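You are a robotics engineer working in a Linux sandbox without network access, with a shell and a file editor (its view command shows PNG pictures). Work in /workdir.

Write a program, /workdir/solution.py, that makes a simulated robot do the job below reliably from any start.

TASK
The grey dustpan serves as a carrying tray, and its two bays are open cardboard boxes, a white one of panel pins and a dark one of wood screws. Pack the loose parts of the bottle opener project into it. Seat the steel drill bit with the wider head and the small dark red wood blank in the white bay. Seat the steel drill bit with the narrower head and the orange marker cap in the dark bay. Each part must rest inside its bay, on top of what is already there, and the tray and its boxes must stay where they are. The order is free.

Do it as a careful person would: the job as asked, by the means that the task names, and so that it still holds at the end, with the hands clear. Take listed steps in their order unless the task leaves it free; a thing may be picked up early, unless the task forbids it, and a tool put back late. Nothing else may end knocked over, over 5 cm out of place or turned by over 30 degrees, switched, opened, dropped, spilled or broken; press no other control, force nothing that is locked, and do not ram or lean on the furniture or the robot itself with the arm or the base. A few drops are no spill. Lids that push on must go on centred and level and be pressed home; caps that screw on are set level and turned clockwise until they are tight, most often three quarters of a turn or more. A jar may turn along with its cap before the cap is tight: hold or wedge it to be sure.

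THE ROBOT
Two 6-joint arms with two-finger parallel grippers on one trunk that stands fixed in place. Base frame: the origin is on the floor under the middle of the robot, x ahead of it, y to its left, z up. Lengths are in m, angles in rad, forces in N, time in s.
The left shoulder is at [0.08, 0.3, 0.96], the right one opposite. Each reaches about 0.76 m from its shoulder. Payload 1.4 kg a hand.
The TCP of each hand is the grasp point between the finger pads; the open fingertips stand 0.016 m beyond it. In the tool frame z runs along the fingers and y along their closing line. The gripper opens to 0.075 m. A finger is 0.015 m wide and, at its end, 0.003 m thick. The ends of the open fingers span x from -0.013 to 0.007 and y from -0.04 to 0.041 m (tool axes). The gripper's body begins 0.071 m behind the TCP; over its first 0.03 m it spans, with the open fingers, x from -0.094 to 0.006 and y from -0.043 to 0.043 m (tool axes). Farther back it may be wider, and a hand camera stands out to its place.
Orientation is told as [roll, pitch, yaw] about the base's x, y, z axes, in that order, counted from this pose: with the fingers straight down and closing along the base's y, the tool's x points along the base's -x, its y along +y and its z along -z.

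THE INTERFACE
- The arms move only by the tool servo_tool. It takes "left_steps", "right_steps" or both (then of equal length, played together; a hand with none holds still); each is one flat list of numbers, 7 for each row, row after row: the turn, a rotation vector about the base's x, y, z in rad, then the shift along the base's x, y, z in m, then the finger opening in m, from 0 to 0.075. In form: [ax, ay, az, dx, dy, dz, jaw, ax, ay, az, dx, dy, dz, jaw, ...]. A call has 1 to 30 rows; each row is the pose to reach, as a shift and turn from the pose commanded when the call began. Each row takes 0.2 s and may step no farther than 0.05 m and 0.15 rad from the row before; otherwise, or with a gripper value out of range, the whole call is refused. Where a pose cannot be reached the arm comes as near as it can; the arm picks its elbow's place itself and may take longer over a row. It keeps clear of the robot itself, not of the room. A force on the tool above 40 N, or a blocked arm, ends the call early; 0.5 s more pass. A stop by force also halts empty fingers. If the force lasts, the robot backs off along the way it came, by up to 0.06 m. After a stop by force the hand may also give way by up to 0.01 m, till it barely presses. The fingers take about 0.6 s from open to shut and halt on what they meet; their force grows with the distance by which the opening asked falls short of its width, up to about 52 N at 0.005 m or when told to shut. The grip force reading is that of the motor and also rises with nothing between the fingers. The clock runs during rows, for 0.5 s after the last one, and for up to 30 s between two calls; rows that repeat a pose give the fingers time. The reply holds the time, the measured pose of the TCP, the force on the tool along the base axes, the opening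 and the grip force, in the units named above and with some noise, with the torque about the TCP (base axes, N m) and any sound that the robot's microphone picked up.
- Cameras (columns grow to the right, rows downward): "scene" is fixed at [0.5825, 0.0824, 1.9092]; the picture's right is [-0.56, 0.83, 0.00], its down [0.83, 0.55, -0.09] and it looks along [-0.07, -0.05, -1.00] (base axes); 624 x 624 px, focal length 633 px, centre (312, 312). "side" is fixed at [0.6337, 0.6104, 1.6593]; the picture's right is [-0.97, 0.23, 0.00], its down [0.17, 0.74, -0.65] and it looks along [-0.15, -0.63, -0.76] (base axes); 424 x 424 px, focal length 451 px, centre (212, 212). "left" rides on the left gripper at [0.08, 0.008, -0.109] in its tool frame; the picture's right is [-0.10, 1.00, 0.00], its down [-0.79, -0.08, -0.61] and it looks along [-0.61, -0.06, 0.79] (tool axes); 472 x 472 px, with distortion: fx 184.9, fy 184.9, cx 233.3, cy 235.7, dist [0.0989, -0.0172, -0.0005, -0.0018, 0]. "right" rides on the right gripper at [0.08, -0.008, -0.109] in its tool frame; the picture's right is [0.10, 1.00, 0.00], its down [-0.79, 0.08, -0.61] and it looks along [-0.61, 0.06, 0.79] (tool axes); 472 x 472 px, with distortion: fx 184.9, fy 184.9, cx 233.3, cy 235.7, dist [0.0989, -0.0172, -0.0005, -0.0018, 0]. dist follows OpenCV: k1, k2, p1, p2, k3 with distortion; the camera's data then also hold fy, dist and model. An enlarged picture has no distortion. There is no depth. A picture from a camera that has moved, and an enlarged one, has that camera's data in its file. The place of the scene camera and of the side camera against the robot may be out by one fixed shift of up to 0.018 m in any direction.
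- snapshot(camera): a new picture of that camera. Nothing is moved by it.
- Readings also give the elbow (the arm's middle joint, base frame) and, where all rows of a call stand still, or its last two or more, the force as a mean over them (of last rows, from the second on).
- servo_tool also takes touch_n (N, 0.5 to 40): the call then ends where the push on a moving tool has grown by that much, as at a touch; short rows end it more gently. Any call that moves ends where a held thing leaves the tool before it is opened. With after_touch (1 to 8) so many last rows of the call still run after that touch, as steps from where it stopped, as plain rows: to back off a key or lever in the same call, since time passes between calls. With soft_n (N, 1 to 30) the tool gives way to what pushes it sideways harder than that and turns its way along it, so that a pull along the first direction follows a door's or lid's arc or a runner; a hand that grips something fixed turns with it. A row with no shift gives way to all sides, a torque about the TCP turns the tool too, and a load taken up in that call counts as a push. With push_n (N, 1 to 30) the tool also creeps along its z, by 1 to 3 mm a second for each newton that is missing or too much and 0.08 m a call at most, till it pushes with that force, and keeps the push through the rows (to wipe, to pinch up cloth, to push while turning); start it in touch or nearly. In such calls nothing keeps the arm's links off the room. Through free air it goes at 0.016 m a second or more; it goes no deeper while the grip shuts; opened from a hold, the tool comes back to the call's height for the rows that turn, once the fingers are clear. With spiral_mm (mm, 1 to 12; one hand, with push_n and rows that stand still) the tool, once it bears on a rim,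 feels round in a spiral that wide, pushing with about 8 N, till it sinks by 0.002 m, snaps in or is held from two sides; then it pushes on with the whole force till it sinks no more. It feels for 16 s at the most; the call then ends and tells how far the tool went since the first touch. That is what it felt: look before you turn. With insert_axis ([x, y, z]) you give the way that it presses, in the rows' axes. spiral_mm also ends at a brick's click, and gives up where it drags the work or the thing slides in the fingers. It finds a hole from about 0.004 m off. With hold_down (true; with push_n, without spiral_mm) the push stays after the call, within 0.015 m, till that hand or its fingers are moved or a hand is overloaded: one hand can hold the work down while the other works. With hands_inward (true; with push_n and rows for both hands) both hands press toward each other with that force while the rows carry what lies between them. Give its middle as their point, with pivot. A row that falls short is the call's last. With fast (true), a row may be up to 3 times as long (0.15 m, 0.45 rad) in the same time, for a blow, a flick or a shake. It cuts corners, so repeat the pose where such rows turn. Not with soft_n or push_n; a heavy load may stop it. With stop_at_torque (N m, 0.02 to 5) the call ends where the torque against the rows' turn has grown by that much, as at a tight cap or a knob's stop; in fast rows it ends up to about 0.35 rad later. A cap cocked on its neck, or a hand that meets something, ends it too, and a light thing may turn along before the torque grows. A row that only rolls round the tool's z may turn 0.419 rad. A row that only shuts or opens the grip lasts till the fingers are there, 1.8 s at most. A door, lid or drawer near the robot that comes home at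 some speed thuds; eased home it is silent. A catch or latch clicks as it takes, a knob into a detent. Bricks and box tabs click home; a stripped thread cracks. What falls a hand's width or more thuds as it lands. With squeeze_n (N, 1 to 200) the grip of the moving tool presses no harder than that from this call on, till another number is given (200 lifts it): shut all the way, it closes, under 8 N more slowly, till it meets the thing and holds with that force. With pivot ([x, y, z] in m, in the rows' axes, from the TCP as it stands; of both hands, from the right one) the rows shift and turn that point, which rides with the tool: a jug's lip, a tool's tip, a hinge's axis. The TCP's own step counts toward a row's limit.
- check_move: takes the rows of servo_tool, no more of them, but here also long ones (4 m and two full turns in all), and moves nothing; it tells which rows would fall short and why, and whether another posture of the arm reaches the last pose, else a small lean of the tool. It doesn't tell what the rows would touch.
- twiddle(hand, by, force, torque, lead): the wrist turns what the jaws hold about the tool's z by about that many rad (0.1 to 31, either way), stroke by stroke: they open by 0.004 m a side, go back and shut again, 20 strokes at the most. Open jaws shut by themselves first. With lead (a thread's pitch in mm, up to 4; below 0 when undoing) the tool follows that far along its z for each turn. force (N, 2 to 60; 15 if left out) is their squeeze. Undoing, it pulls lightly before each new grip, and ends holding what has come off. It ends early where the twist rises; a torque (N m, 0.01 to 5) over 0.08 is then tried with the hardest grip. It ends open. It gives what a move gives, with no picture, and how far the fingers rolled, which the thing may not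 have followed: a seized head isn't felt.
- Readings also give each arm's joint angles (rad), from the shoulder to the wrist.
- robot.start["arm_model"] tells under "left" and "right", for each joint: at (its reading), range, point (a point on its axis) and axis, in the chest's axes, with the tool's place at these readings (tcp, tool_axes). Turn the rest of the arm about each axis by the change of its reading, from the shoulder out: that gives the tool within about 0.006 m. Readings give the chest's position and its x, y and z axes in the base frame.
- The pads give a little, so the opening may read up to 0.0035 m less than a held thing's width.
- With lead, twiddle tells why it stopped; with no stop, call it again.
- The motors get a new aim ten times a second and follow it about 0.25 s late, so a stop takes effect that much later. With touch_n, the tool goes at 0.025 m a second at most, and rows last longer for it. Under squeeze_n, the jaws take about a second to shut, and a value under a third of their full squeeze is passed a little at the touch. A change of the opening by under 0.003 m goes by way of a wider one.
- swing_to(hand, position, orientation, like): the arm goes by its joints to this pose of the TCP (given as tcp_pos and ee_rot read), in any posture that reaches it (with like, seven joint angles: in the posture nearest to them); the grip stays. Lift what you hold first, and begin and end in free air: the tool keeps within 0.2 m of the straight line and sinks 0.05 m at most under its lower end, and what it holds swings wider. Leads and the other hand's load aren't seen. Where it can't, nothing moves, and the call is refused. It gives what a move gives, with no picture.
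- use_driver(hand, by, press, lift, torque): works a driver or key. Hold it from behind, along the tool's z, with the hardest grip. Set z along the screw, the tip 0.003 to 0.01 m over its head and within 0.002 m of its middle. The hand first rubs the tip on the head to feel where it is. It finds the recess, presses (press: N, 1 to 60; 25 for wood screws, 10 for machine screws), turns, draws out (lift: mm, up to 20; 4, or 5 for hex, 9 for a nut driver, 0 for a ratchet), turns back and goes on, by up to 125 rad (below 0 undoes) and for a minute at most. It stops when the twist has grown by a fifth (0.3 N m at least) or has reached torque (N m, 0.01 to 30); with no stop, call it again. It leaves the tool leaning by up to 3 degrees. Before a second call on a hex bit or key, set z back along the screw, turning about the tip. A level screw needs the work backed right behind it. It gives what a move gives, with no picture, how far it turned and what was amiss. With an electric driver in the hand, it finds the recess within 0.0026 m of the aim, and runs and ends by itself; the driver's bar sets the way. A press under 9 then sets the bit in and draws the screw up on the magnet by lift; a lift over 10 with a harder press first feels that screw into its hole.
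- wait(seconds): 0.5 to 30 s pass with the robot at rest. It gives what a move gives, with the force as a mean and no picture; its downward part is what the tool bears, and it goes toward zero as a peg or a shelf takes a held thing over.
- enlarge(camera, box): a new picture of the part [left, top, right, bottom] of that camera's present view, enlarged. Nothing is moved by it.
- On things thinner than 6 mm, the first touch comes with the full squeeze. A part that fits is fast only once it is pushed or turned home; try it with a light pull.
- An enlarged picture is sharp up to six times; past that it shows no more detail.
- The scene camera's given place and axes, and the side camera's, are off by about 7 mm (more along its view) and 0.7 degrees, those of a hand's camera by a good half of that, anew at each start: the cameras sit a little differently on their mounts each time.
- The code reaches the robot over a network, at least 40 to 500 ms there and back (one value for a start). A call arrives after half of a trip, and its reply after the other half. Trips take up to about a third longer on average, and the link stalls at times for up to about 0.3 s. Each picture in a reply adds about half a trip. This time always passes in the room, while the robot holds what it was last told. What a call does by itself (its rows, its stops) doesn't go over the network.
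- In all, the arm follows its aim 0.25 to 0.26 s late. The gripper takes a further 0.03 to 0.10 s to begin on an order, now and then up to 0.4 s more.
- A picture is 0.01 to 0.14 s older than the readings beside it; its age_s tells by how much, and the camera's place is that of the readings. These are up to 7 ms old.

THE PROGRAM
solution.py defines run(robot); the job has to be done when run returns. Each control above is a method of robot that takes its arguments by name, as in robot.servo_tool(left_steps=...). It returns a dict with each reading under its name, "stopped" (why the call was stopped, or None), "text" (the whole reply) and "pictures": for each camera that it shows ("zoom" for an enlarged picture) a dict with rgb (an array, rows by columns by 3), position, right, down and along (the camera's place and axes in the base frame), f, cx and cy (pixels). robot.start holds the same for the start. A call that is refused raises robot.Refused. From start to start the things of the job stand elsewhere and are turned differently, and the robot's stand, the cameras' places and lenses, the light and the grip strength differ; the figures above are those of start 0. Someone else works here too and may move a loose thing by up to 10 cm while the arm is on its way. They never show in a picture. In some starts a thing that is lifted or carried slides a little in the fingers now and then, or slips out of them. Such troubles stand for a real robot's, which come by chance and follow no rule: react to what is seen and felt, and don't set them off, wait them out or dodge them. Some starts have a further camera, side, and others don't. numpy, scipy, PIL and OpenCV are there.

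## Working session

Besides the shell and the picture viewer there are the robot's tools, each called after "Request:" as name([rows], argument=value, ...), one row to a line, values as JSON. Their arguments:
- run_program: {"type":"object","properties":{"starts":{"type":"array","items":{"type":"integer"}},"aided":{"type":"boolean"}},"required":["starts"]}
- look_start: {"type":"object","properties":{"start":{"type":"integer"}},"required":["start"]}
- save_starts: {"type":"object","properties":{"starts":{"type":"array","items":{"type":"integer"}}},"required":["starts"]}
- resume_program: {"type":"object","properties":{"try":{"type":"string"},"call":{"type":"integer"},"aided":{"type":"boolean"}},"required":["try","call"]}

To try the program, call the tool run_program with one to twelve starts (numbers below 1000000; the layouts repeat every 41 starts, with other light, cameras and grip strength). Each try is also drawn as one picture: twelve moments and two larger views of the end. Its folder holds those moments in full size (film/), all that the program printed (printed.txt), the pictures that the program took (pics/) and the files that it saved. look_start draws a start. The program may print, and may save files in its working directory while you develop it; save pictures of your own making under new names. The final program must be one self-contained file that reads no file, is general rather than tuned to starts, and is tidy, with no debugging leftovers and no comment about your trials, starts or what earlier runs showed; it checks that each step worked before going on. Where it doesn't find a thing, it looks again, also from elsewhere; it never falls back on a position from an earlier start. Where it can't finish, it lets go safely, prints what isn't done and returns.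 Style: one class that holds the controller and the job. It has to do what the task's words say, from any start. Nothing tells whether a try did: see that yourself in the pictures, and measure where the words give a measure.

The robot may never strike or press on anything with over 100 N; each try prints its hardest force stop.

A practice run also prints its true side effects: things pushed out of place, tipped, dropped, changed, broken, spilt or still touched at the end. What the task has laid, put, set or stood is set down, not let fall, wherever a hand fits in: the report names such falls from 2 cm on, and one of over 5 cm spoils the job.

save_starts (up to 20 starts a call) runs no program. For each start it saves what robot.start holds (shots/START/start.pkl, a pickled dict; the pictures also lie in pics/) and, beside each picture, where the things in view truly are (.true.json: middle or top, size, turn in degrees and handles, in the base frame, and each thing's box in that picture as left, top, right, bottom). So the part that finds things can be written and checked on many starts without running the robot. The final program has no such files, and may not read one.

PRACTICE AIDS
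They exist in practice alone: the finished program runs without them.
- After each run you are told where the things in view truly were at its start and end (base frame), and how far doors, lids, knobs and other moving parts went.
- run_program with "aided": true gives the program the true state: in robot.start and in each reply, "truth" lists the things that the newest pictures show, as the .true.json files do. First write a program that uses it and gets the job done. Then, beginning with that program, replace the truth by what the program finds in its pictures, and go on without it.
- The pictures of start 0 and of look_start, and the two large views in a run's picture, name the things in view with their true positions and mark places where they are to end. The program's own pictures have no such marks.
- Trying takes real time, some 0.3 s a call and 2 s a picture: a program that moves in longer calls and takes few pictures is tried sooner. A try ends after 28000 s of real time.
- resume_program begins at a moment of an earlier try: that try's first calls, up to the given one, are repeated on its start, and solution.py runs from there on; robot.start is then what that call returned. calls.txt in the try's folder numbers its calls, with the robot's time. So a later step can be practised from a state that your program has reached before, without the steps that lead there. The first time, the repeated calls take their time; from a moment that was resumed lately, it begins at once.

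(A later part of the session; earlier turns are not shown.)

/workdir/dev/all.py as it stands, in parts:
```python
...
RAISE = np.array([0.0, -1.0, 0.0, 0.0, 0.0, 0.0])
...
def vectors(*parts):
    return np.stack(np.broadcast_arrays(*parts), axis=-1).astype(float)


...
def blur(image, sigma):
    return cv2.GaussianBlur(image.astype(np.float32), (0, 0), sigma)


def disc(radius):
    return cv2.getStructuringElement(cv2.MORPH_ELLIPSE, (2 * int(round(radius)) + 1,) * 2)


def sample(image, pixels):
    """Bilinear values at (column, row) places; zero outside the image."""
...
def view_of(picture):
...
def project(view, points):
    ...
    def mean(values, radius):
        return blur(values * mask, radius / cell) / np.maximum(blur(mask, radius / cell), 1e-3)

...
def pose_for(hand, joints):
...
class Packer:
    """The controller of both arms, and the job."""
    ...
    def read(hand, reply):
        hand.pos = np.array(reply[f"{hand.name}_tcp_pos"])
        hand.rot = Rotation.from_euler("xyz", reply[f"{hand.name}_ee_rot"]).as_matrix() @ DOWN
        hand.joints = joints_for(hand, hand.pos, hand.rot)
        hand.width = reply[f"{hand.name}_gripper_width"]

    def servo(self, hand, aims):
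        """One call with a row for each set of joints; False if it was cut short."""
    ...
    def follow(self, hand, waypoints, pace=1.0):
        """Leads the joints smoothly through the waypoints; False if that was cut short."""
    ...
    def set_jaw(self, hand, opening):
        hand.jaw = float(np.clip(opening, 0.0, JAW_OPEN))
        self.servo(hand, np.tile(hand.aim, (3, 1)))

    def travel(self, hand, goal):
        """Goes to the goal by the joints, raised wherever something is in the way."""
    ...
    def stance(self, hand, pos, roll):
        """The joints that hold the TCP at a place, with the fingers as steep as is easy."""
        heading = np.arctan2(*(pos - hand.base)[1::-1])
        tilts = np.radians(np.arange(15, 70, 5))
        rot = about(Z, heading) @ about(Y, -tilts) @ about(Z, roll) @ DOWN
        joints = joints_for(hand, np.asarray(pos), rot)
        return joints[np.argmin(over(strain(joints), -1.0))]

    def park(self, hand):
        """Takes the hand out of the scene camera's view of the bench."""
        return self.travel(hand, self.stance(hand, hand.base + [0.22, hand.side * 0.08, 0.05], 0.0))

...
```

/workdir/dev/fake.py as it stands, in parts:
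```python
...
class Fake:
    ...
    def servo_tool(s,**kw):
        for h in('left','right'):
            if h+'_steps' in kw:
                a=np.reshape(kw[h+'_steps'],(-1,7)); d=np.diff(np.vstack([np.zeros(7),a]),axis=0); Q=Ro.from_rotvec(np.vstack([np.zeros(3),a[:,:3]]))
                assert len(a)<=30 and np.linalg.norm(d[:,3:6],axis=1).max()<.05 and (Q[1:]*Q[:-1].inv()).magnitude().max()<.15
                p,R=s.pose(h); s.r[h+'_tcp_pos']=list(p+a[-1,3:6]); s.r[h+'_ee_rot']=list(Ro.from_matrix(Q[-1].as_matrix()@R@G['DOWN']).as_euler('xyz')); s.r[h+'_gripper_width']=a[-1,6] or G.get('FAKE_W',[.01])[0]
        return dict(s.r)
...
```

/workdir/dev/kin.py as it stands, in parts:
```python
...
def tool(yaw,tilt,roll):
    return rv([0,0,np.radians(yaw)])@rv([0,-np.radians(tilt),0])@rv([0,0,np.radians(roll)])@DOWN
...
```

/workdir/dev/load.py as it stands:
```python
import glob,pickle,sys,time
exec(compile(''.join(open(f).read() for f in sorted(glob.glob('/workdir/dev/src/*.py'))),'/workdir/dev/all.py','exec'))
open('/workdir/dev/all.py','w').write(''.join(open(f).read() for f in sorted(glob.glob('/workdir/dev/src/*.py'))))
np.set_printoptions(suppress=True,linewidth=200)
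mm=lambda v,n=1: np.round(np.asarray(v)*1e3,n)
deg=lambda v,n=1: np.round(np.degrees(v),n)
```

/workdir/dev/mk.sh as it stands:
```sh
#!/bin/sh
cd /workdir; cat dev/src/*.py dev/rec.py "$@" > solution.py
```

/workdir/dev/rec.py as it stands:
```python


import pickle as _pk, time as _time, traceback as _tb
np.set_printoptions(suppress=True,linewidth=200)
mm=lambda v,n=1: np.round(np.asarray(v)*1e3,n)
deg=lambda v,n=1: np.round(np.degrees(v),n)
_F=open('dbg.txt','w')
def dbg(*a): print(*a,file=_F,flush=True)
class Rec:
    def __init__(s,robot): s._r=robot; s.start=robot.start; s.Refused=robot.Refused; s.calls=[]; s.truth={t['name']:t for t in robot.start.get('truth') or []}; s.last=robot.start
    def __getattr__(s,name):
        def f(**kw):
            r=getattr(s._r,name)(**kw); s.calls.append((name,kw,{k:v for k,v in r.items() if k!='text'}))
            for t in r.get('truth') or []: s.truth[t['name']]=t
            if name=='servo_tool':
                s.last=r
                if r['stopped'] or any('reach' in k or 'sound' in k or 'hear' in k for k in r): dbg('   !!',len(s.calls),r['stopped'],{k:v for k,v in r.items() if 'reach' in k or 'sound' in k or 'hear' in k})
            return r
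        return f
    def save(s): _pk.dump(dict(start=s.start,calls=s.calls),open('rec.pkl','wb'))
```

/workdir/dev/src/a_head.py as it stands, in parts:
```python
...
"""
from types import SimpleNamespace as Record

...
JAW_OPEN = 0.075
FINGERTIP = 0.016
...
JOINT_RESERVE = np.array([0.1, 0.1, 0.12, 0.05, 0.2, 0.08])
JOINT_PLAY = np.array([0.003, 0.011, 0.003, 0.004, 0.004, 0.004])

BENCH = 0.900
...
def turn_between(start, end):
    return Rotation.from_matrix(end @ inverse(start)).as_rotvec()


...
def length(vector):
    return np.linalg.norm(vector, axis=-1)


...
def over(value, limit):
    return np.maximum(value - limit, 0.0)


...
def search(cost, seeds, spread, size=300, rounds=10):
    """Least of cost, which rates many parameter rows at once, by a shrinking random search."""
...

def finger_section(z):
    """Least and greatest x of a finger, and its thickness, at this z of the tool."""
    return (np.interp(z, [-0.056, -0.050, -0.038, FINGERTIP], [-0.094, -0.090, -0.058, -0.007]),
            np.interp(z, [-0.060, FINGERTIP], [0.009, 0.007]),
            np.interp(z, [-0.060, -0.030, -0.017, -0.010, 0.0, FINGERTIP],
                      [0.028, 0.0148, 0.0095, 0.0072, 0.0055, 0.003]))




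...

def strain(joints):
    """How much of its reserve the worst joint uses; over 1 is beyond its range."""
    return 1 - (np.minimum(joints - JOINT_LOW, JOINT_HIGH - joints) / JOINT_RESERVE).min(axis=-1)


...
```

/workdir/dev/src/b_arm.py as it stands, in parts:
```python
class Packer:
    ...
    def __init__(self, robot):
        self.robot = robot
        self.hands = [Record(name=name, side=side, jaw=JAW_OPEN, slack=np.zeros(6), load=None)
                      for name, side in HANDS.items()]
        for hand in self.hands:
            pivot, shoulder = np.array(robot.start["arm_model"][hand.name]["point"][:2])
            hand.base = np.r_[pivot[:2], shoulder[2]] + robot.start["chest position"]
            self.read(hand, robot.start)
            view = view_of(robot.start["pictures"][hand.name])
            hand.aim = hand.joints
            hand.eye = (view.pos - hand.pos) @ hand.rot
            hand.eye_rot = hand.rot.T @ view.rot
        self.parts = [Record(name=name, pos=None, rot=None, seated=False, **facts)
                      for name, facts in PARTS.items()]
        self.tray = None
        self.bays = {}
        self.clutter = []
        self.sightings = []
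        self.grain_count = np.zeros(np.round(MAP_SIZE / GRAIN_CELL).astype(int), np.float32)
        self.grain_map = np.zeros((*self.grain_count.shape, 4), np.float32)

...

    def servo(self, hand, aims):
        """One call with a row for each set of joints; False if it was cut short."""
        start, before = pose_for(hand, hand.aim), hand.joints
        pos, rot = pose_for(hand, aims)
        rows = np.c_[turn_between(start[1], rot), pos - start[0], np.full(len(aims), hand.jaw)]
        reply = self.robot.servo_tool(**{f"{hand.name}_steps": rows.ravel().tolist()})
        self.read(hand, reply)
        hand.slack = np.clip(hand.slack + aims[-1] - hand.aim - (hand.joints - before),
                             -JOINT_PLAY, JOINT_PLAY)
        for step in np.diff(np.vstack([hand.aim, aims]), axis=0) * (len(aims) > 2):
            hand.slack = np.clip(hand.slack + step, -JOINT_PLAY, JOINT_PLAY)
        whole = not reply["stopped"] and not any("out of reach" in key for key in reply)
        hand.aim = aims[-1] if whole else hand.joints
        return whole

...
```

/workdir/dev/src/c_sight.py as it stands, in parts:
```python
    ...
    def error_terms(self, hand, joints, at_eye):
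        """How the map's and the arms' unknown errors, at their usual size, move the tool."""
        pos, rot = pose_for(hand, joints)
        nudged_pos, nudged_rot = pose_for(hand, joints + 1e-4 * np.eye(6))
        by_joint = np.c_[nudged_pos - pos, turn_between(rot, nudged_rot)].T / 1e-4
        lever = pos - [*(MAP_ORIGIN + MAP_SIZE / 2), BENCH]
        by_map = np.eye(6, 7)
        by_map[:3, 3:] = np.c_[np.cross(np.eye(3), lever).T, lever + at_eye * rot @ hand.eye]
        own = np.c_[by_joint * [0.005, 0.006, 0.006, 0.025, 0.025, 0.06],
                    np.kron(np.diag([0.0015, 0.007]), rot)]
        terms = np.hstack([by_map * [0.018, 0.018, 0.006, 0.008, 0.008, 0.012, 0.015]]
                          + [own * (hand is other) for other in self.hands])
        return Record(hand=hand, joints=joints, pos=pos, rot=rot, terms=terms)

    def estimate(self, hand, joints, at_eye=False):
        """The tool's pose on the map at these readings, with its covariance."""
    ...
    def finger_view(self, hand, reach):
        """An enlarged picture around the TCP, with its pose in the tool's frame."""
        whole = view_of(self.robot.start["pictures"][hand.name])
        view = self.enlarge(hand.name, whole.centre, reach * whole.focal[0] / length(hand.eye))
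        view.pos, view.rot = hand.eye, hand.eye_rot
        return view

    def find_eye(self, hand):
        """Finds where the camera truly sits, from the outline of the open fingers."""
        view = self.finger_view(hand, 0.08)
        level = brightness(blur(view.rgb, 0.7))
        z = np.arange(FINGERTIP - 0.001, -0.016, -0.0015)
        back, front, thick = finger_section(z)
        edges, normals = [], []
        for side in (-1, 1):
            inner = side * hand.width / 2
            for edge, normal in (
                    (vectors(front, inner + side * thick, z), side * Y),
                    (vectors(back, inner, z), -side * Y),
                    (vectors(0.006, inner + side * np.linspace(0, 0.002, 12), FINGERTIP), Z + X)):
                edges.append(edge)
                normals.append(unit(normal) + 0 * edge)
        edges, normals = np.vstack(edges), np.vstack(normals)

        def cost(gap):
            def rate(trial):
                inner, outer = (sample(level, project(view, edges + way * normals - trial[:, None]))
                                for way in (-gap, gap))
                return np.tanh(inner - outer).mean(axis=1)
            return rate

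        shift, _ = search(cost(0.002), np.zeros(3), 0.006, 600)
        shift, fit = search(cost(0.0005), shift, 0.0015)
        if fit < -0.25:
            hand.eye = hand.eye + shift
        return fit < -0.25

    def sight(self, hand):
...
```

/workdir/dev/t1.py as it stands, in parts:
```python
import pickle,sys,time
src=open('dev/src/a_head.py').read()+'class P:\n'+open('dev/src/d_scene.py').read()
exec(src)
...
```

View /workdir/dev/t.png

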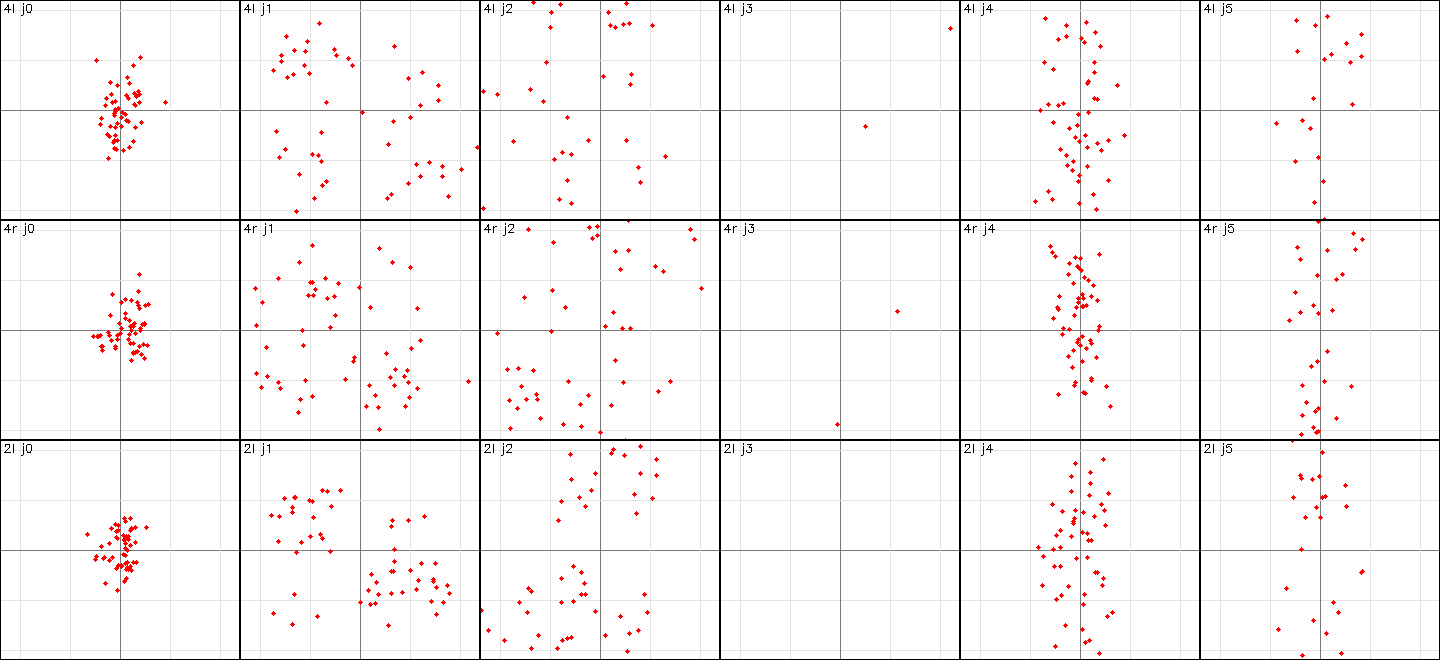

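```bash
cd /workdir && cat > dev/x2.py <<'E'
def run(robot):
    R=Rec(robot); p=Packer(R); rng=np.random.default_rng(1)
    def ramp_to(h,q,n): p.servo(h,h.aim+np.sin(np.linspace(0,np.pi/2,n+1)[1:,None])**2*(q-h.aim))
    for h in p.hands:
        p.park(h)
        q=p.stance(h,np.array([.58,h.side*.21,1.03]),1.3*h.side); p.travel(h,q)
        for t in range(4):
            p.follow(h,q+rng.normal(size=6)*.04+.1*RAISE); p.follow(h,q,(1,.25)[t%2]); out=[mm(h.joints-q,0)[:4]]
            for w in (.075,.075,.03,.075): p.set_jaw(h,w); out.append(mm(h.joints-q,0)[:4])
            dbg(h.name[0],(1,.25)[t%2],*out)
        for j,sg,st in ((1,1,.003),(1,-1,.003),(2,1,.004),(2,-1,.004),(3,1,.004),(0,1,.002)):
            for n in (1,5):
                e=np.eye(6)[j]*sg
                p.follow(h,q+e*.04,.5); p.follow(h,q,.25); q0=h.joints; z0=h.pos; out=[]
                lever=(pose_for(h,q0+e*1e-4)[0]-h.pos)/1e-4
                for k in range(1,15): ramp_to(h,q+e*st*k,n); out.append((h.pos-z0)@lever/(lever@lever))
                dbg(h.name[0],'j',j,sg,st,'rows',n,'lag',mm((q0-q)@e,0),mm(np.diff([0]+out),1))
        p.park(h)
E
dev/mk.sh dev/x2.py; N=100 python3 dev/fake.py
```

```text
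 2. 2. 2. 2. 2. 2. 2. 2.]
r j 0 1 0.002 rows 5 lag -0.0 [2. 2. 2. 2. 2. 2. 2. 2. 2. 2. 2. 2. 2. 2.]
```

Request:
run_program(starts=[4], aided=true)

```text
start 4: the program ran to its end; ended at 638 s after 438 calls; force stops 0; side effects: none; picture: runs/009_start4/film.png
truly, at the start (base frame, m): 35 mm Forstner bit middle [0.588, 0.158, 0.912], turned -90.0 degrees; box of panel pins middle [0.62, 0.0, 0.93], turned -90.0 degrees; red hardwood blank middle [0.583, 0.267, 0.91], turned 76.0 degrees; 20 mm Forstner bit middle [0.633, -0.231, 0.908], turned -90.0 degrees; box of wood screws middle [0.62, -0.113, 0.93], turned -90.0 degrees; orange marker cap middle [0.521, -0.256, 0.906], turned 0.0 degrees; black marker cap middle [0.582, -0.424, 0.907], turned -167.0 degrees; wax tin middle [0.632, 0.4, 0.916], turned -90.0 degrees; wax tin lid middle [0.632, 0.4, 0.931], turned -90.0 degrees; black marker middle [0.596, -0.482, 0.906], turned -167.0 degrees; dustpan middle [0.582, -0.051, 0.932], turned 0.0 degrees; top tool unit drawer middle [0.709, -0.36, 0.779], slid to 0.0 (shut 0.0, open 0.475); cotton rag middle [0.645, 0.608, 0.901], its own corners [[0.532, 0.697, 0.901], [0.554, 0.501, 0.901], [0.751, 0.522, 0.901], [0.729, 0.718, 0.901]], 100% lying open; second tool unit drawer middle [0.709, -0.36, 0.635], slid to 0.0 (shut 0.0, open 0.475); left finish cupboard door middle [0.511, 0.459, 0.511], turned to 0.0 degrees (shut 0.0, open 108.0); right finish cupboard door middle [0.511, 0.121, 0.511], turned to 0.0 degrees (shut 0.0, open 108.0)
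truly, at the end (base frame, m): 35 mm Forstner bit middle [0.588, 0.158, 0.912], turned -90.0 degrees; box of panel pins middle [0.62, 0.0, 0.93], turned -90.0 degrees; red hardwood blank middle [0.583, 0.267, 0.91], turned 76.0 degrees; 20 mm Forstner bit middle [0.633, -0.231, 0.908], turned -90.0 degrees; box of wood screws middle [0.62, -0.113, 0.93], turned -90.0 degrees; orange marker cap middle [0.521, -0.256, 0.906], turned 0.0 degrees; black marker cap middle [0.582, -0.424, 0.907], turned -167.0 degrees; black marker middle [0.596, -0.482, 0.906], turned -167.0 degrees; wax tin lid middle [0.632, 0.4, 0.931], turned -90.0 degrees; wax tin middle [0.632, 0.4, 0.916], turned -90.0 degrees; cotton rag middle [0.645, 0.608, 0.901], its own corners [[0.532, 0.697, 0.901], [0.554, 0.501, 0.901], [0.751, 0.522, 0.901], [0.729, 0.718, 0.901]], 100% lying open
truly, parts that move: top tool unit drawer slides from 0 (shut) to 475 (open) mm: 0 at the start, 0 to 0 on the way, 0 at the end; second tool unit drawer slides from 0 (shut) to 475 (open) mm: 0 at the start, 0 to 0 on the way, 0 at the end; left finish cupboard door turns from 0 (shut) to 108 (open) degrees: 0 at the start, 0 to 0 on the way, 0 at the end; right finish cupboard door turns from 0 (shut) to 108 (open) degrees: 0 at the start, 0 to 0 on the way, 0 at the end
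```

```bash
cd /workdir && cat runs/009_start4/dbg.txt | sed 's/\. / /g; s/  */ /g'
```

```text
l 1 [ 4 -4 -10 7.] [ 4 -4 -10 7.] [ 4 -3 -11 8.] [ 5 -5 -7 5.] [ 4 -6 -5 3.]
l 0.25 [ -4 -14 10 -1.] [ -4 -14 9 -0.] [ -4 -14 9 -0.] [-3 -8 5 -3.] [-3 -5 -1 4.]
l 1 [ -2 -6 -10 6.] [-2 -7 -9 5.] [-2 -7 -8 5.] [ -2 -3 -15 9.] [ -1 -5 -10 5.]
l 0.25 [ -6 -14 4 -6.] [ -6 -14 5 -6.] [ -5 -14 5 -6.] [-4 -3 -5 6.] [-3 -5 12 -7.]
l j 1 1 0.003 rows 1 lag 6.0 [ 2.3 -0.3 -0.5 -4.2 -0.2 2.1 0.8 0.2 8.7 2 2.2 -0.4 3.9 2.5]
l j 1 1 0.003 rows 5 lag 21.0 [-0.4 2.8 -3.1 -0.6 0 3.5 5.3 0 -0.2 0.5 0.2 0 1.2 6.6]
l j 1 -1 0.003 rows 1 lag 6.0 [ 0 0.2 -1.4 -1.1 6.1 -0.1 -1.8 0.2 -0.3 0.7 4.9 -0.5 1.4 0.9]
l j 1 -1 0.003 rows 5 lag 13.0 [-4.2 -0.8 -6.6 0.4 7.1 -4.2 1 1.8 4.8 0.2 0.9 4.4 0.4 5.2]
l j 2 1 0.004 rows 1 lag 2.0 [-0.4 1 5.6 3.1 3 1.3 9.7 -0.1 4 0.3 9.4 8.3 -0.4 8.1]
l j 2 1 0.004 rows 5 lag 12.0 [-14.7 4.8 10.2 4.1 1 0.1 6.1 5.2 0.2 7.7 11.6 -2.4 1.7 9.1]
l j 2 -1 0.004 rows 1 lag 0.0 [ 2.2 1.2 8.6 -1.5 7.8 5.6 -0 2.5 -0.7 3.6 4.5 1.6 4.7 7.7]
l j 2 -1 0.004 rows 5 lag -7.0 [-1.1 13.1 1.7 -0.3 3.9 6 -1.2 10 -0.4 -4.4 16.8 2 2.6 -3.5]
l j 3 1 0.004 rows 1 lag 9.0 [ 0.4 3 -0.4 3.2 9.7 -2.2 3.4 3.8 9.2 3.2 3.8 1.6 9.4 0.4]
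l j 3 1 0.004 rows 5 lag -3.0 [ 0.1 2.4 -0.6 -0.8 6 -0.9 7.5 0.6 8.4 5.6 5.8 1.6 8.6 5.4]
l j 0 1 0.002 rows 1 lag 2.0 [ 1.3 0.8 2.8 -0.2 0.4 1.6 1.9 0.8 1.1 2.7 2 3.1 2.3 0.8]
l j 0 1 0.002 rows 5 lag 4.0 [-0.2 0.8 0.8 0.6 1.7 0.8 1.1 1.6 2.5 0.4 3.2 2.5 0.2 3 ]
r 1 [ -3 -14 -3 -1.] [-2 -9 -5 0.] [ -2 -10 -4 -0.] [-2 -5 -0 3.] [-3 -5 -2 6.]
r 0.25 [ 4 -16 18 -11.] [ 4 -16 18 -11.] [ 3 -16 17 -10.] [ 2 -5 7 -7.] [ 2 -5 10 -7.]
r 1 [ -5 -15 4 1.] [ -5 -13 1 3.] [ -5 -14 4 2.] [ -5 -15 6 1.] [ -4 -15 6 0.]
r 0.25 [-4 -6 -0 1.] [-4 -6 -1 2.] [-4 -6 -2 2.] [-4 -3 -1 -1.] [-3 -4 10 -8.]
r j 1 1 0.003 rows 1 lag 12.0 [ 0.4 2.2 1.9 -1.6 -1 -0.6 3.6 -0.2 -0.4 3.2 2 4.8 -0.3 0.7]
r j 1 1 0.003 rows 5 lag 10.0 [-3.6 -3.5 3.5 -3.3 0.2 0.5 0.2 1.2 5.3 5 1.2 0.4 1.5 6.1]
r j 1 -1 0.003 rows 1 lag 6.0 [-0.8 2.2 1.8 0.6 3.2 1 -0.8 -3.1 0.3 1.7 5.9 -0.1 5 2.1]
r j 1 -1 0.003 rows 5 lag 15.0 [-2 1.4 3.7 -3.3 0.3 0.4 -1.7 3 1.3 4.2 0.4 2.3 3.5 3.1]
r j 2 1 0.004 rows 1 lag -12.0 [-0.2 9.5 0.8 2.7 1.6 3 6.3 2.5 6.6 1.3 16.7 0.7 7.8 -0.6]
r j 2 1 0.004 rows 5 lag -6.0 [ 8.1 5.3 9.2 -0.9 1 0.3 4.8 1.3 10.5 8.7 -0.6 1.7 4.2 7.1]
r j 2 -1 0.004 rows 1 lag 3.0 [ 0.8 5.2 6.7 5.6 4.6 -0 0.7 9.3 -1.5 -1.3 11.4 6 3.1 1.7]
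r j 2 -1 0.004 rows 5 lag 13.0 [-3.2 0.6 8.6 2.3 2.3 9.5 0.7 -1 12 -0.6 -6.5 8.7 6 5.3]
r j 3 1 0.004 rows 1 lag 2.0 [ 7.8 -0 11.5 0 0.3 7.3 3.7 3.5 0.8 14.5 2.6 -0.3 2.9 0.5]
r j 3 1 0.004 rows 5 lag 2.0 [ 1.6 5.2 5.9 0.1 0.5 7.5 1.2 6 1.6 8.6 0.4 3 9.8 -0.1]
r j 0 1 0.002 rows 1 lag 2.0 [ 1 2.2 -2.6 3.1 0.6 1.2 1.3 2.1 2.3 1.1 1.1 5.1 1.2 1.9]
r j 0 1 0.002 rows 5 lag 1.0 [0.6 0.4 2.5 0.8 0.4 0.4 0.6 0.8 2.7 3.2 1.2 2.9 1.6 3.6]
```

```bash
cd /workdir && cat > dev/t3.py <<'E'
exec(open('dev/load.py').read())
ims=[]
ph=np.radians(np.arange(-24,-52,-.04)); ts=np.arange(-.5,.5,.0007)
for s in (2,4):
    D=pickle.load(open(f'runs/008_start{s}/rec.pkl','rb')); p=Packer(Record(start=D['start']))
    for h in p.hands:
        V=[]
        for n,kw,r in D['calls']:
            if h.name+'_steps' in kw: p.read(h,r)
            if n=='enlarge' and kw['camera']==h.name:
                v=view_of(r['pictures']['zoom']); v.pos=np.zeros(3); v.rot=h.eye_rot
                V.append((h.width,sample(v.rgb,project(v,vectors(np.sin(ph)[:,None],ts[None,:],np.cos(ph)[:,None])))))
        E=[]
        for w,im in V[:3]:
            g=im.mean(-1); lo=np.median(g[300:][(g[300:]<70)&(g[300:]>0)]); hi=np.median(g[:60]); m=(g<(lo+hi)/2-8)&(g>0)
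            lab,_=ndimage.label(m); keep=[k for k in np.unique(lab[-100]) if k and (lab==k).sum()>15000]; m=np.isin(lab,keep)
            E.append(np.array([[ts[np.flatnonzero(r)[0]],ts[np.flatnonzero(r)[-1]],(np.ptp(np.flatnonzero(r))+1-r.sum())*.0007] if r.any() else [np.nan]*3 for r in m]))
            ims.append(cv2.resize((255*(im[...,::-1]/255)**.6).astype('u1'),None,fx=.35,fy=.35,interpolation=cv2.INTER_AREA))
        top=[np.flatnonzero(~np.isnan(e[:,0]))[0] for e in E]; print(s,h.name,mm(h.eye),top,deg(ph[top[1]],2))
        W=np.array([v[0] for v in V[:3]])
        for k in (10,30,60,100,140,180,220,260,300):
            i=top[1]+k; d=np.array([np.mean(e[i-3:i+4,1]-e[i-3:i+4,0]) for e in E]); a,b=np.polyfit(W,d,1); rho=1/a
            g=np.array([np.mean(e[i-3:i+4,2]) for e in E]); r2=W[0]/g[0]
            f=lambda r:mm([h.eye[0]+r*np.sin(ph[i]),h.eye[2]+r*np.cos(ph[i])])
            print('   ',k,'outer xz',f(rho),'t',mm(b*rho/2),'inner xz',f(r2))
cv2.imwrite('dev/t.png',np.vstack([np.hstack(ims[i:i+3]) for i in range(0,12,3)]))
E
python3 dev/t3.py
```

```text
2 left [  80.5    8.8 -109.7] [np.int64(0), np.int64(148), np.int64(0)] -29.92
    10 outer xz [ 25.1 -15. ] t 5.7 inner xz [14.4  3.3]
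    30 outer xz [ 23.9 -16. ] t 6.2 inner xz [11.9  4.1]
    60 outer xz [ 22.2 -17.5] t 7.1 inner xz [7.6 5.5]
    100 outer xz [ 19.9 -19.5] t 8.2 inner xz [2.9 5.7]
    140 outer xz [ 17.5 -21.4] t 9.4 inner xz [-1.4  5.1]
    180 outer xz [ 15.2 -23.4] t 10.7 inner xz [-9.8  9.6]
    220 outer xz [ 10.6 -22.4] t 13.6 inner xz [-12.4   6.2]
    260 outer xz [  2.4 -17.7] t 20.0 inner xz [-10.  -3.]
    300 outer xz [-22.2   4.7] t 33.9 inner xz [-14.1  -4.3]
2 right [  79.4   -8.9 -109.5] [np.int64(0), np.int64(124), np.int64(0)] -28.96
    10 outer xz [ 35.2 -30.9] t 2.7 inner xz [ 33.8 -28.4]
    30 outer xz [ 33.5 -30.5] t 3.3 inner xz [ 31.  -26.2]
    60 outer xz [ 30.9 -29.9] t 4.4 inner xz [ 26.5 -22.8]
    100 outer xz [ 27.2 -29.1] t 5.7 inner xz [ 20.  -17.9]
    140 outer xz [ 23.3 -28.1] t 7.2 inner xz [ 13.3 -13.6]
    180 outer xz [ 18.5 -26.1] t 9.5 inner xz [ 0.8 -2. ]
    220 outer xz [ 11.6 -22. ] t 13.0 inner xz [-9.1  4.8]
    260 outer xz [-27.1  20.4] t 36.7 inner xz [-11.9   1.8]
    300 outer xz [-42.2  30.6] t 44.6 inner xz [-15.2  -0.5]
4 left [  79.2    7.3 -109.5] [np.int64(0), np.int64(0), np.int64(0)] -24.0
    10 outer xz [ 2.64855592e+21 -5.83870913e+21] t -2.2439715151801544e+18 inner xz [-inf  inf]
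    30 outer xz [ 247.2 -466.4] t -33.8 inner xz [-1954.7  4212.9]
    60 outer xz [ 4499.4 -9013.9] t -708.8 inner xz [-277.8  609.8]
    100 outer xz [ 2898.1 -5411. ] t -468.1 inner xz [-321.3  643.9]
    140 outer xz [-44861.   78999.6] t 6552.2 inner xz [-394.5  724.4]
    180 outer xz [-67.6 133. ] t 61.9 inner xz [ 5.7 11.9]
    220 outer xz [-67.9 118.8] t 61.0 inner xz [ 1. 12.]
    260 outer xz [ 13837.2 -20202.5] t -10470.7 inner xz [ 11.8 -11. ]
    300 outer xz [-1969.7  2710.7] t 1415.7 inner xz [-2.3  2.7]
4 right [  81.1   -7.8 -109.3] [np.int64(0), np.int64(218), np.int64(216)] -32.72
    10 outer xz [ 19.6 -15.1] t 0.3 inner xz [ 18.5 -13.4]
    30 outer xz [ 18.3 -15.9] t 0.9 inner xz [ 15.6 -11.9]
    60 outer xz [ 16.4 -17.3] t 2.0 inner xz [ 11.3 -10. ]
    100 outer xz [ 13.8 -19. ] t 3.3 inner xz [ 5.5 -8. ]
    140 outer xz [ 11.2 -20.8] t 4.7 inner xz [ 0.2 -6.9]
    180 outer xz [  8.1 -22. ] t 6.6 inner xz [-6.2 -5. ]
    220 outer xz [  4.1 -22.4] t 9.5 inner xz [-14.1  -1.7]
    260 outer xz [  0.  -22.7] t 14.2 inner xz [-23.1   2. ]
    300 outer xz [ -6.6 -20.7] t 17.6 inner xz [-26.4  -0.7]/workdir/dev/t3.py:23: RuntimeWarning: divide by zero encountered in scalar divide
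  g=np.array([np.mean(e[i-3:i+4,2]) for e in E]); r2=W[0]/g[0]
```

View /workdir/dev/t.png

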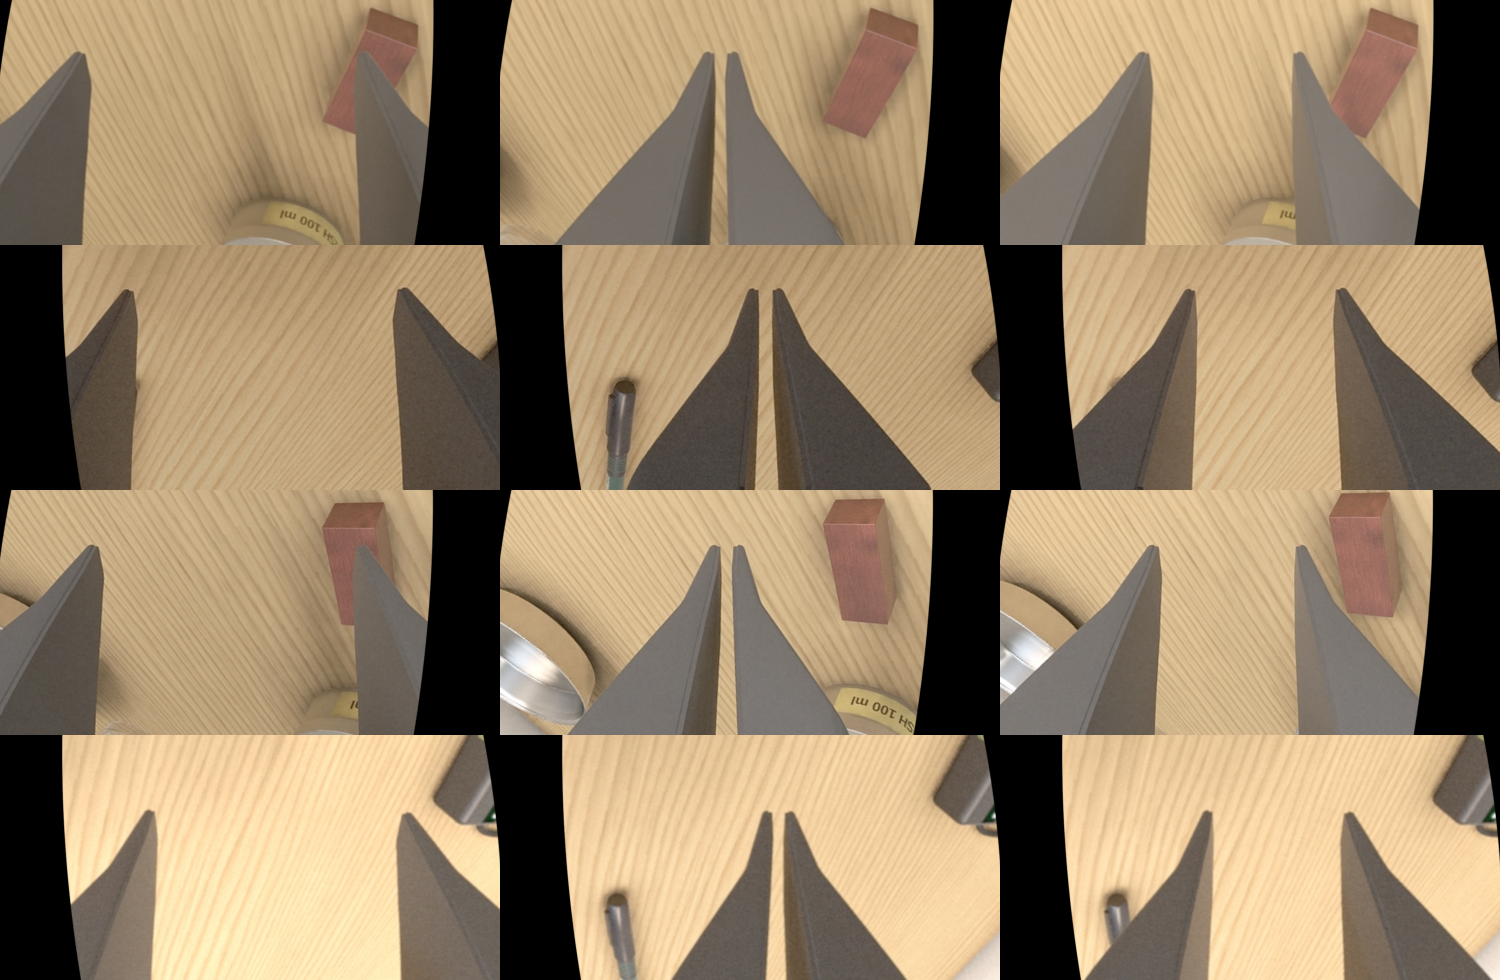

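```bash
cd /workdir && cat > dev/t3.py <<'E'
exec(open('dev/load.py').read())
ph=np.radians(np.arange(-24,-52,-.04)); ts=np.arange(-.5,.5,.0007)
for s in (2,4):
    D=pickle.load(open(f'runs/008_start{s}/rec.pkl','rb')); p=Packer(Record(start=D['start']))
    for h in p.hands:
        V=[]
        for n,kw,r in D['calls']:
            if h.name+'_steps' in kw: p.read(h,r)
            if n=='enlarge' and kw['camera']==h.name:
                v=view_of(r['pictures']['zoom']); v.pos=np.zeros(3); v.rot=h.eye_rot
                V.append((h.width,255-sample(255-v.rgb,project(v,vectors(np.sin(ph)[:,None],ts[None,:],np.cos(ph)[:,None])))))
        E=[]
        for w,im in V[:3]:
            g=blur(im[...,0],1); lo=cv2.erode(g,disc(9)); hi=cv2.dilate(g,disc(9)); m=(g<60)|((g<(lo+hi)/2)&(lo<60)&(hi>lo+25))
            lab,_=ndimage.label(m); keep=[k for k in np.unique(lab[-100]) if k and (lab==k).sum()>15000]; m=np.isin(lab,keep)
            E.append(np.array([[ts[np.flatnonzero(r)[0]],ts[np.flatnonzero(r)[-1]]+.0007,(np.ptp(np.flatnonzero(r))+1-r.sum())*.0007] if r.any() else [np.nan]*3 for r in m]))
        top=[int(np.flatnonzero(~np.isnan(e[:,0]))[0]) for e in E]; print(s,h.name,mm(h.eye),top,deg(ph[top[1]],2))
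        W=np.array([v[0] for v in V[:3]]); o=[]
        for k in (15,30,60,100,140,180,220,260):
            i=top[1]+k; d=np.array([np.mean(e[i-3:i+4,1]-e[i-3:i+4,0]) for e in E]); u=slice(0 if k<120 else 1,3); a,b=np.polyfit(W[u],d[u],1); rho=1/a
            g=np.array([np.mean(e[i-3:i+4,2]) for e in E]); r2=(W[0]-W[2])/(g[0]-g[2])
            f=lambda r,i=i:np.array([h.eye[0]+r*np.sin(ph[i]),h.eye[2]+r*np.cos(ph[i])])
            if k==15: tip=f(rho*np.sin(ph[i])/np.sin(ph[top[1]+1]),top[1]+1); print('  tip',mm(tip))
            print('   ',k,'outer',mm(f(rho)-tip),'t',mm(b*rho/2),'inner',mm(f(r2)-tip),mm((g[0]*r2-W[0])/2))
E
python3 dev/t3.py
```

```text
Traceback (most recent call last):
  File "/workdir/dev/t3.py", line 17, in <module>
    top=[int(np.flatnonzero(~np.isnan(e[:,0]))[0]) for e in E]; print(s,h.name,mm(h.eye),top,deg(ph[top[1]],2))
             ~~~~~~~~~~~~~~~~~~~~~~~~~~~~~~~~~^^^
IndexError: index 0 is out of bounds for axis 0 with size 0
```

```bash
cd /workdir && sed -i 's/m=(g<60)|((g<(lo+hi)\/2)&(lo<60)&(hi>lo+25))/c=blur(im[...,0]-im[...,1],2); core=cv2.dilate(((c<14)\&(g<110)).astype("u1"),disc(4))>0; m=core\&np.where(hi>lo+30,g<(lo+hi)\/2,True); m|=cv2.erode(((c<14)\&(g<110)).astype("u1"),disc(3))>0/; s/lab\[-100\]/lab[420]/; s/>15000/>5000/' dev/t3.py; python3 dev/t3.py
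```

```text
2 left [  80.5    8.8 -109.7] [147, 148, 149] -29.92
  tip [12.   9.2]
    15 outer [ 0.  -2.6] t 3.3 inner [-2.4  1.4] 0.4
    30 outer [-0.3 -4.9] t 3.8 inner [-4.3  1.8] 0.6
    60 outer [ -0.2 -10.2] t 4.7 inner [-8.7  3.2] 1.0
    100 outer [ -0.1 -16.8] t 5.9 inner [-15.1   5.5] 1.9
    140 outer [ -0.3 -22.4] t 7.0 inner [-20.3   5.5] 2.9
    180 outer [  0.  -28.4] t 8.2 inner [-25.7   5.6] 4.0
    220 outer [  0.3 -33.8] t 10.2 inner [-31.    5.2] 4.9
    260 outer [  0.2 -38.4] t 12.2 inner [-36.3   4.6] 5.9
2 right [  79.4   -8.9 -109.5] [122, 124, 123] -28.96
  tip [10.5 14.8]
    15 outer [ 0.  -2.8] t 3.3 inner [-1.6  0.1] 0.2
    30 outer [ 0.1 -6. ] t 3.7 inner [-5.4  3.6] 1.2
    60 outer [  0.1 -11.4] t 4.7 inner [-15.9  14.8] 4.7
    100 outer [  0.1 -18.1] t 5.9 inner [-28.8  26.3] 8.5
    140 outer [-40.9  35.2] t 23.0 inner [-40.9  35.2] 12.2
    180 outer [-70.6  66.7] t 63.0 inner [-1565.5  2112.1] 728.9
    220 outer [-70.4  55.6] t 63.2 inner [-683.7  847.3] 283.1
    260 outer [-6472.4  7850.5] t 3907.1 inner [-757.   882.6] 302.4
4 left [  79.2    7.3 -109.5] [156, 157, 157] -30.28
  tip [ 6.1 15.6]
    15 outer [ 0.  -2.8] t 3.4 inner [-2.5  1.4] 0.3
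    30 outer [-0.2 -5.3] t 3.9 inner [-4.6  1.9] 0.5
    60 outer [ -0.3 -10.6] t 4.9 inner [-9.5  3.7] 1.0
    100 outer [  0.1 -17.9] t 6.0 inner [-16.4   6.2] 2.0
    140 outer [-117.6  138.6] t 76.7 inner [-77.9  83.8] 34.5
    180 outer [-110.5  114.5] t 66.6 inner [-69.9  61.5] 21.7
    220 outer [-103.3   92.2] t 59.3 inner [-28.3  -0.2] 3.2
    260 outer [-74.8  47.1] t 46.7 inner [-27.9  -7.5] 1.9
4 right [  81.1   -7.8 -109.3] [218, 220, 219] -32.8
  tip [-1.5 18.7]
    15 outer [ 0.  -2.7] t 3.2 inner [ 0.3 -3.2] 0.2
    30 outer [ 0.2 -5.9] t 3.6 inner [ 0.4 -6.1] -0.0
    60 outer [ -0.2 -10.6] t 4.7 inner [-2.7 -7.1] 0.9
    100 outer [  0.1 -17.7] t 5.8 inner [ -2.4 -14.4] 1.1
    140 outer [  0.2 -24. ] t 7.0 inner [ -5.  -17.5] 2.2
    180 outer [  0.8 -30.5] t 8.5 inner [ -4.4 -24.3] 2.3
    220 outer [  0.7 -35.7] t 10.7 inner [ -7.6 -26.4] 3.4
    260 outer [ 16.8 -57.9] t 10.0 inner [-42.4   5.1] 17.4
```

```bash
cd /workdir && cat > dev/ed.py <<'E'
import re
def rep(f,a,b):
    p='/workdir/dev/src/'+f; s=open(p).read(); assert s.count(a)==1,(f,s.count(a),a[:60]); open(p,'w').write(s.replace(a,b))
def fn(f,name,new):
    "replace a whole function or method"
    p='/workdir/dev/src/'+f; s=open(p).read()
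    m=re.search(r'^( *)(@staticmethod\n *)?def '+name+r'\(.*\n(?:(?:\1 .*|)\n)*',s,re.M); assert m,name
    old=m.group(0); tail=old[len(old.rstrip('\n')):]
    open(p,'w').write(s[:m.start()]+(new.strip('\n')+tail if new.strip() else '')+s[m.end():])
E
python3 - <<'E'
import sys; sys.path.insert(0,'/workdir/dev')
from ed import *
fn('a_head.py','finger_section','''
def finger_section(z):
    """Least and greatest x of a finger, and its thickness, at this z of the tool."""
    return (np.interp(z, [-0.056, -0.050, -0.038, FINGERTIP], [-0.094, -0.090, -0.058, -0.004]),
            0.0065,
            np.interp(z, [-0.060, -0.0135, FINGERTIP], [0.0285, 0.0081, 0.00285]))
''')
fn('c_sight.py','find_eye','''
    def find_eye(self, hand):
        """Finds where the camera truly sits, from the fingers' outline at two openings."""
        z = np.r_[np.arange(FINGERTIP - 0.002, -0.022, -0.0015), [FINGERTIP] * 12]
        _, front, thick = finger_section(z)
        tip = z == FINGERTIP
        thick[tip] *= np.linspace(0.2, 0.7, tip.sum())
        sides = np.array([[-1], [1]])
        normals = vectors(0, sides * ~tip, 2 * tip).reshape(-1, 3)
        looks = []
        for opening in (0.01, JAW_OPEN):
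            self.set_jaw(hand, opening)
            view = self.finger_view(hand, 0.07)
            edges = vectors(front, sides * (hand.width / 2 + thick), z).reshape(-1, 3)
            looks.append((view, blur(view.rgb[..., 0], 0.7), edges))

        def cost(trial, gap):
            total = 0
            for view, red, edges in looks:
                inner, outer = (sample(red, project(view, edges + way * normals - trial[:, None]))
                                for way in (-gap, gap))
                total = total + np.tanh((inner - outer) / 80).mean(axis=1) / len(looks)
            return total

        shift, _ = search(partial(cost, gap=0.002), np.zeros(3), 0.006, 600)
        shift, fit = search(partial(cost, gap=0.0004), shift, 0.002, rounds=15)
        if fit < -0.25:
            hand.eye = hand.eye + shift
        return fit < -0.25
''')
rep('a_head.py','from types import','from functools import partial\nfrom types import')
rep('a_head.py','JOINT_PLAY = np.array([0.003, 0.011, 0.003, 0.004, 0.004, 0.004])\n','STEERING = [0, 1, 3]\n')
rep('b_arm.py','slack=np.zeros(6), ','')
fn('b_arm.py','servo','''
    def servo(self, hand, aims):
        """One call with a row for each set of joints; False if it was cut short."""
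        start = pose_for(hand, hand.aim)
        pos, rot = pose_for(hand, aims)
        rows = np.c_[turn_between(start[1], rot), pos - start[0], np.full(len(aims), hand.jaw)]
        reply = self.robot.servo_tool(**{f"{hand.name}_steps": rows.ravel().tolist()})
        self.read(hand, reply)
        whole = not reply["stopped"] and not any("out of reach" in key for key in reply)
        hand.aim = aims[-1] if whole else hand.joints
        return whole
''')
fn('b_arm.py','settle','''
    def steer(self, hand, pos, within=0.001, under=0.001):
        """Leads the soft joints on until the TCP is at a place on the map, or meets something.

        Heading and wrist pitch, which have the least friction, correct sideways; the shoulder
        lowers, and raises only a tool that is well too low. Gives the shift that is left.
        """
        for _ in range(14):
            miss = pos - self.estimate(hand, hand.joints).pos
            pressing = hand.pos[2] - pose_for(hand, hand.aim)[0][2] > 0.018
            lower = miss[2] < -under and not pressing
            if length(miss[:2]) < within and not lower and miss[2] < 0.006 or pressing:
                break
            rise = max(0.8 * miss[2] - 0.001, -0.012) if lower else over(miss[2], 0.003)
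            rise *= rise > 0 or length(miss[:2]) < within + 0.002
            rates = jacobian(hand, hand.joints)[:3, STEERING]
            aim = hand.aim.copy()
            aim[STEERING] += np.linalg.solve(rates, [*miss[:2], rise])
            if not self.follow(hand, hand.joints + np.clip(aim - hand.joints, -0.07, 0.07), 0.2):
                break
        return pos - self.estimate(hand, hand.joints).pos
''')
rep('a_head.py','def strain(','''def jacobian(hand, joints):
    pos, rot = pose_for(hand, joints)
    nudged_pos, nudged_rot = pose_for(hand, joints + 1e-4 * np.eye(6))
    return np.c_[nudged_pos - pos, turn_between(rot, nudged_rot)].T / 1e-4


def strain(''')
rep('c_sight.py','''        nudged_pos, nudged_rot = pose_for(hand, joints + 1e-4 * np.eye(6))
        by_joint = np.c_[nudged_pos - pos, turn_between(rot, nudged_rot)].T / 1e-4
''','')
rep('c_sight.py','by_joint *','jacobian(hand, joints) *')
E
cat > dev/t2.py <<'E'
exec(open('dev/load.py').read())
SH=[]
for s in (2,4):
    D=pickle.load(open(f'runs/008_start{s}/rec.pkl','rb')); p=Packer(Record(start=D['start']))
    for h in p.hands:
        V=[]
        for n,kw,r in D['calls']:
            if h.name+'_steps' in kw: p.read(h,r)
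            if n=='enlarge' and kw['camera']==h.name: V.append((h.width,r['pictures']['zoom']))
        for use in ([1,0],[0,3],[1,2]):
            Q=[V[i] for i in use]; p.set_jaw=lambda h,w: setattr(h,'width',Q[0][0]); p.enlarge=lambda *a: view_of(Q.pop(0)[1])
            e0=h.eye.copy(); print(p.find_eye(h),mm(h.eye-e0),end=' '); h.eye=e0
        print()
for s in (1,6,7,8,9,11,13,17):
    D=pickle.load(open(f'runs/006_start{s}/log.pkl','rb'));L=D['log']
    p=Packer(Record(start=D['start'])); p.set_jaw=lambda *a:0
    for h,i in zip(p.hands,(6,8)):
        p.read(h,L[i]['r']); z=view_of(L[i]['pic']); p.enlarge=lambda *a: z
        e0=h.eye.copy(); ok=p.find_eye(h); SH.append(h.eye-e0)
print(mm(SH).T,mm(np.mean(SH,0)),mm(np.std(SH,0)))
E
python3 dev/t2.py
```

```text
True [-5.3 -0.6  6.4] True [-5.3 -0.6  6.5] True [-5.6 -0.6  7. ] 
True [-3.9  4.3  0.9] True [-4.   4.2  1.2] True [-3.9  4.4  1.1] 
True [ 0.8 -0.3 -0.5] True [ 0.8 -0.4 -0.6] True [ 0.3 -0.4  0.5] 
True [ 7.4 -0.5 -2.4] True [ 7.4 -0.3 -2.4] True [ 7.1 -0.5 -1.9] 
[[ 0.5 -2.6 -6.   4.9  1.3  4.8 -3.8  1.5 -4.4  5.6  5.1 -3.9 13.1 -3.4 -6.7 -3.1]
 [-3.8  3.5  1.4  1.2  4.  -3.   2.1 -1.2  1.9  1.  -0.2  3.4  2.  -2.  -2.8 -0.6]
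 [ 2.7  3.8 12.3 -3.   1.9 -4.6 -0.7  0.8 14.4 -1.2 -2.4  6.5 -7.4 -0.3 -5.1  1.9]] [0.2 0.4 1.2] [5.2 2.4 5.7]
```

```bash
cd /workdir && cat > dev/lay.py <<'E'
import json,glob,numpy as np
def truth(s):
    th={}
    for f in glob.glob(f'/workdir/shots/{s}/pics/*.true.json'):
        for t in json.load(open(f))['things']: th[t['name']]=t
    return th
if __name__=='__main__':
  for s in range(20):
    T=truth(s); w=np.array(T['box of panel pins']['centre']); b=T['red hardwood blank']; c=np.array(b['centre'])
    print(s,w[:2],np.round(c-w,3)[:2],b['yaw'],'r %.3f'%np.hypot(c[0]-.06,c[1]-.3),end=' | ' if s%2==0 else '\n')
E
python3 dev/lay.py; python3 - <<'E'
import pickle,cv2,numpy as np
ims=[cv2.resize(pickle.load(open(f'/workdir/runs/006_start{s}/log.pkl','rb'))['log'][k]['pic']['rgb'][...,::-1],(520,520)) for k in (0,1) for s in (6,9,13)]
cv2.imwrite('/workdir/dev/t.png',np.vstack([np.hstack(ims[:3]),np.hstack(ims[3:])]))
E
```

```text
0 [0.67 0.05] [0.004 0.277] 24.0 r 0.615 | 1 [ 0.62 -0.05] [-0.023  0.243] 71.0 r 0.548
2 [0.57 0.05] [-0.063  0.264] 59.0 r 0.447 | 3 [0.52 0.1 ] [0.178 0.168] 26.0 r 0.639
4 [0.62 0.  ] [-0.037  0.267] 76.0 r 0.524 | 5 [0.62 0.  ] [0.028 0.305] -131.0 r 0.588
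6 [0.62 0.05] [0.057 0.305] -24.0 r 0.619 | 7 [ 0.67 -0.05] [-0.115  0.153] -64.0 r 0.533
8 [0.52 0.1 ] [0.142 0.13 ] 90.0 r 0.606 | 9 [0.57 0.05] [0.081 0.162] 118.0 r 0.598
10 [0.57 0.05] [0.12  0.182] 2.0 r 0.634 | 11 [0.62 0.  ] [-0.013  0.264] 62.0 r 0.548
12 [ 0.62 -0.05] [0.106 0.288] 179.0 r 0.669 | 13 [0.57 0.05] [0.134 0.124] 176.0 r 0.656
14 [ 0.57 -0.05] [-0.027  0.301] -148.0 r 0.485 | 15 [0.62 0.  ] [0.148 0.184] -76.0 r 0.717
16 [0.62 0.  ] [0.064 0.258] 111.0 r 0.625 | 17 [ 0.57 -0.05] [0.127 0.189] -112.0 r 0.657
18 [0.62 0.  ] [0.094 0.274] -14.0 r 0.655 | 19 [0.62 0.  ] [0.113 0.13 ] -80.0 r 0.694
```

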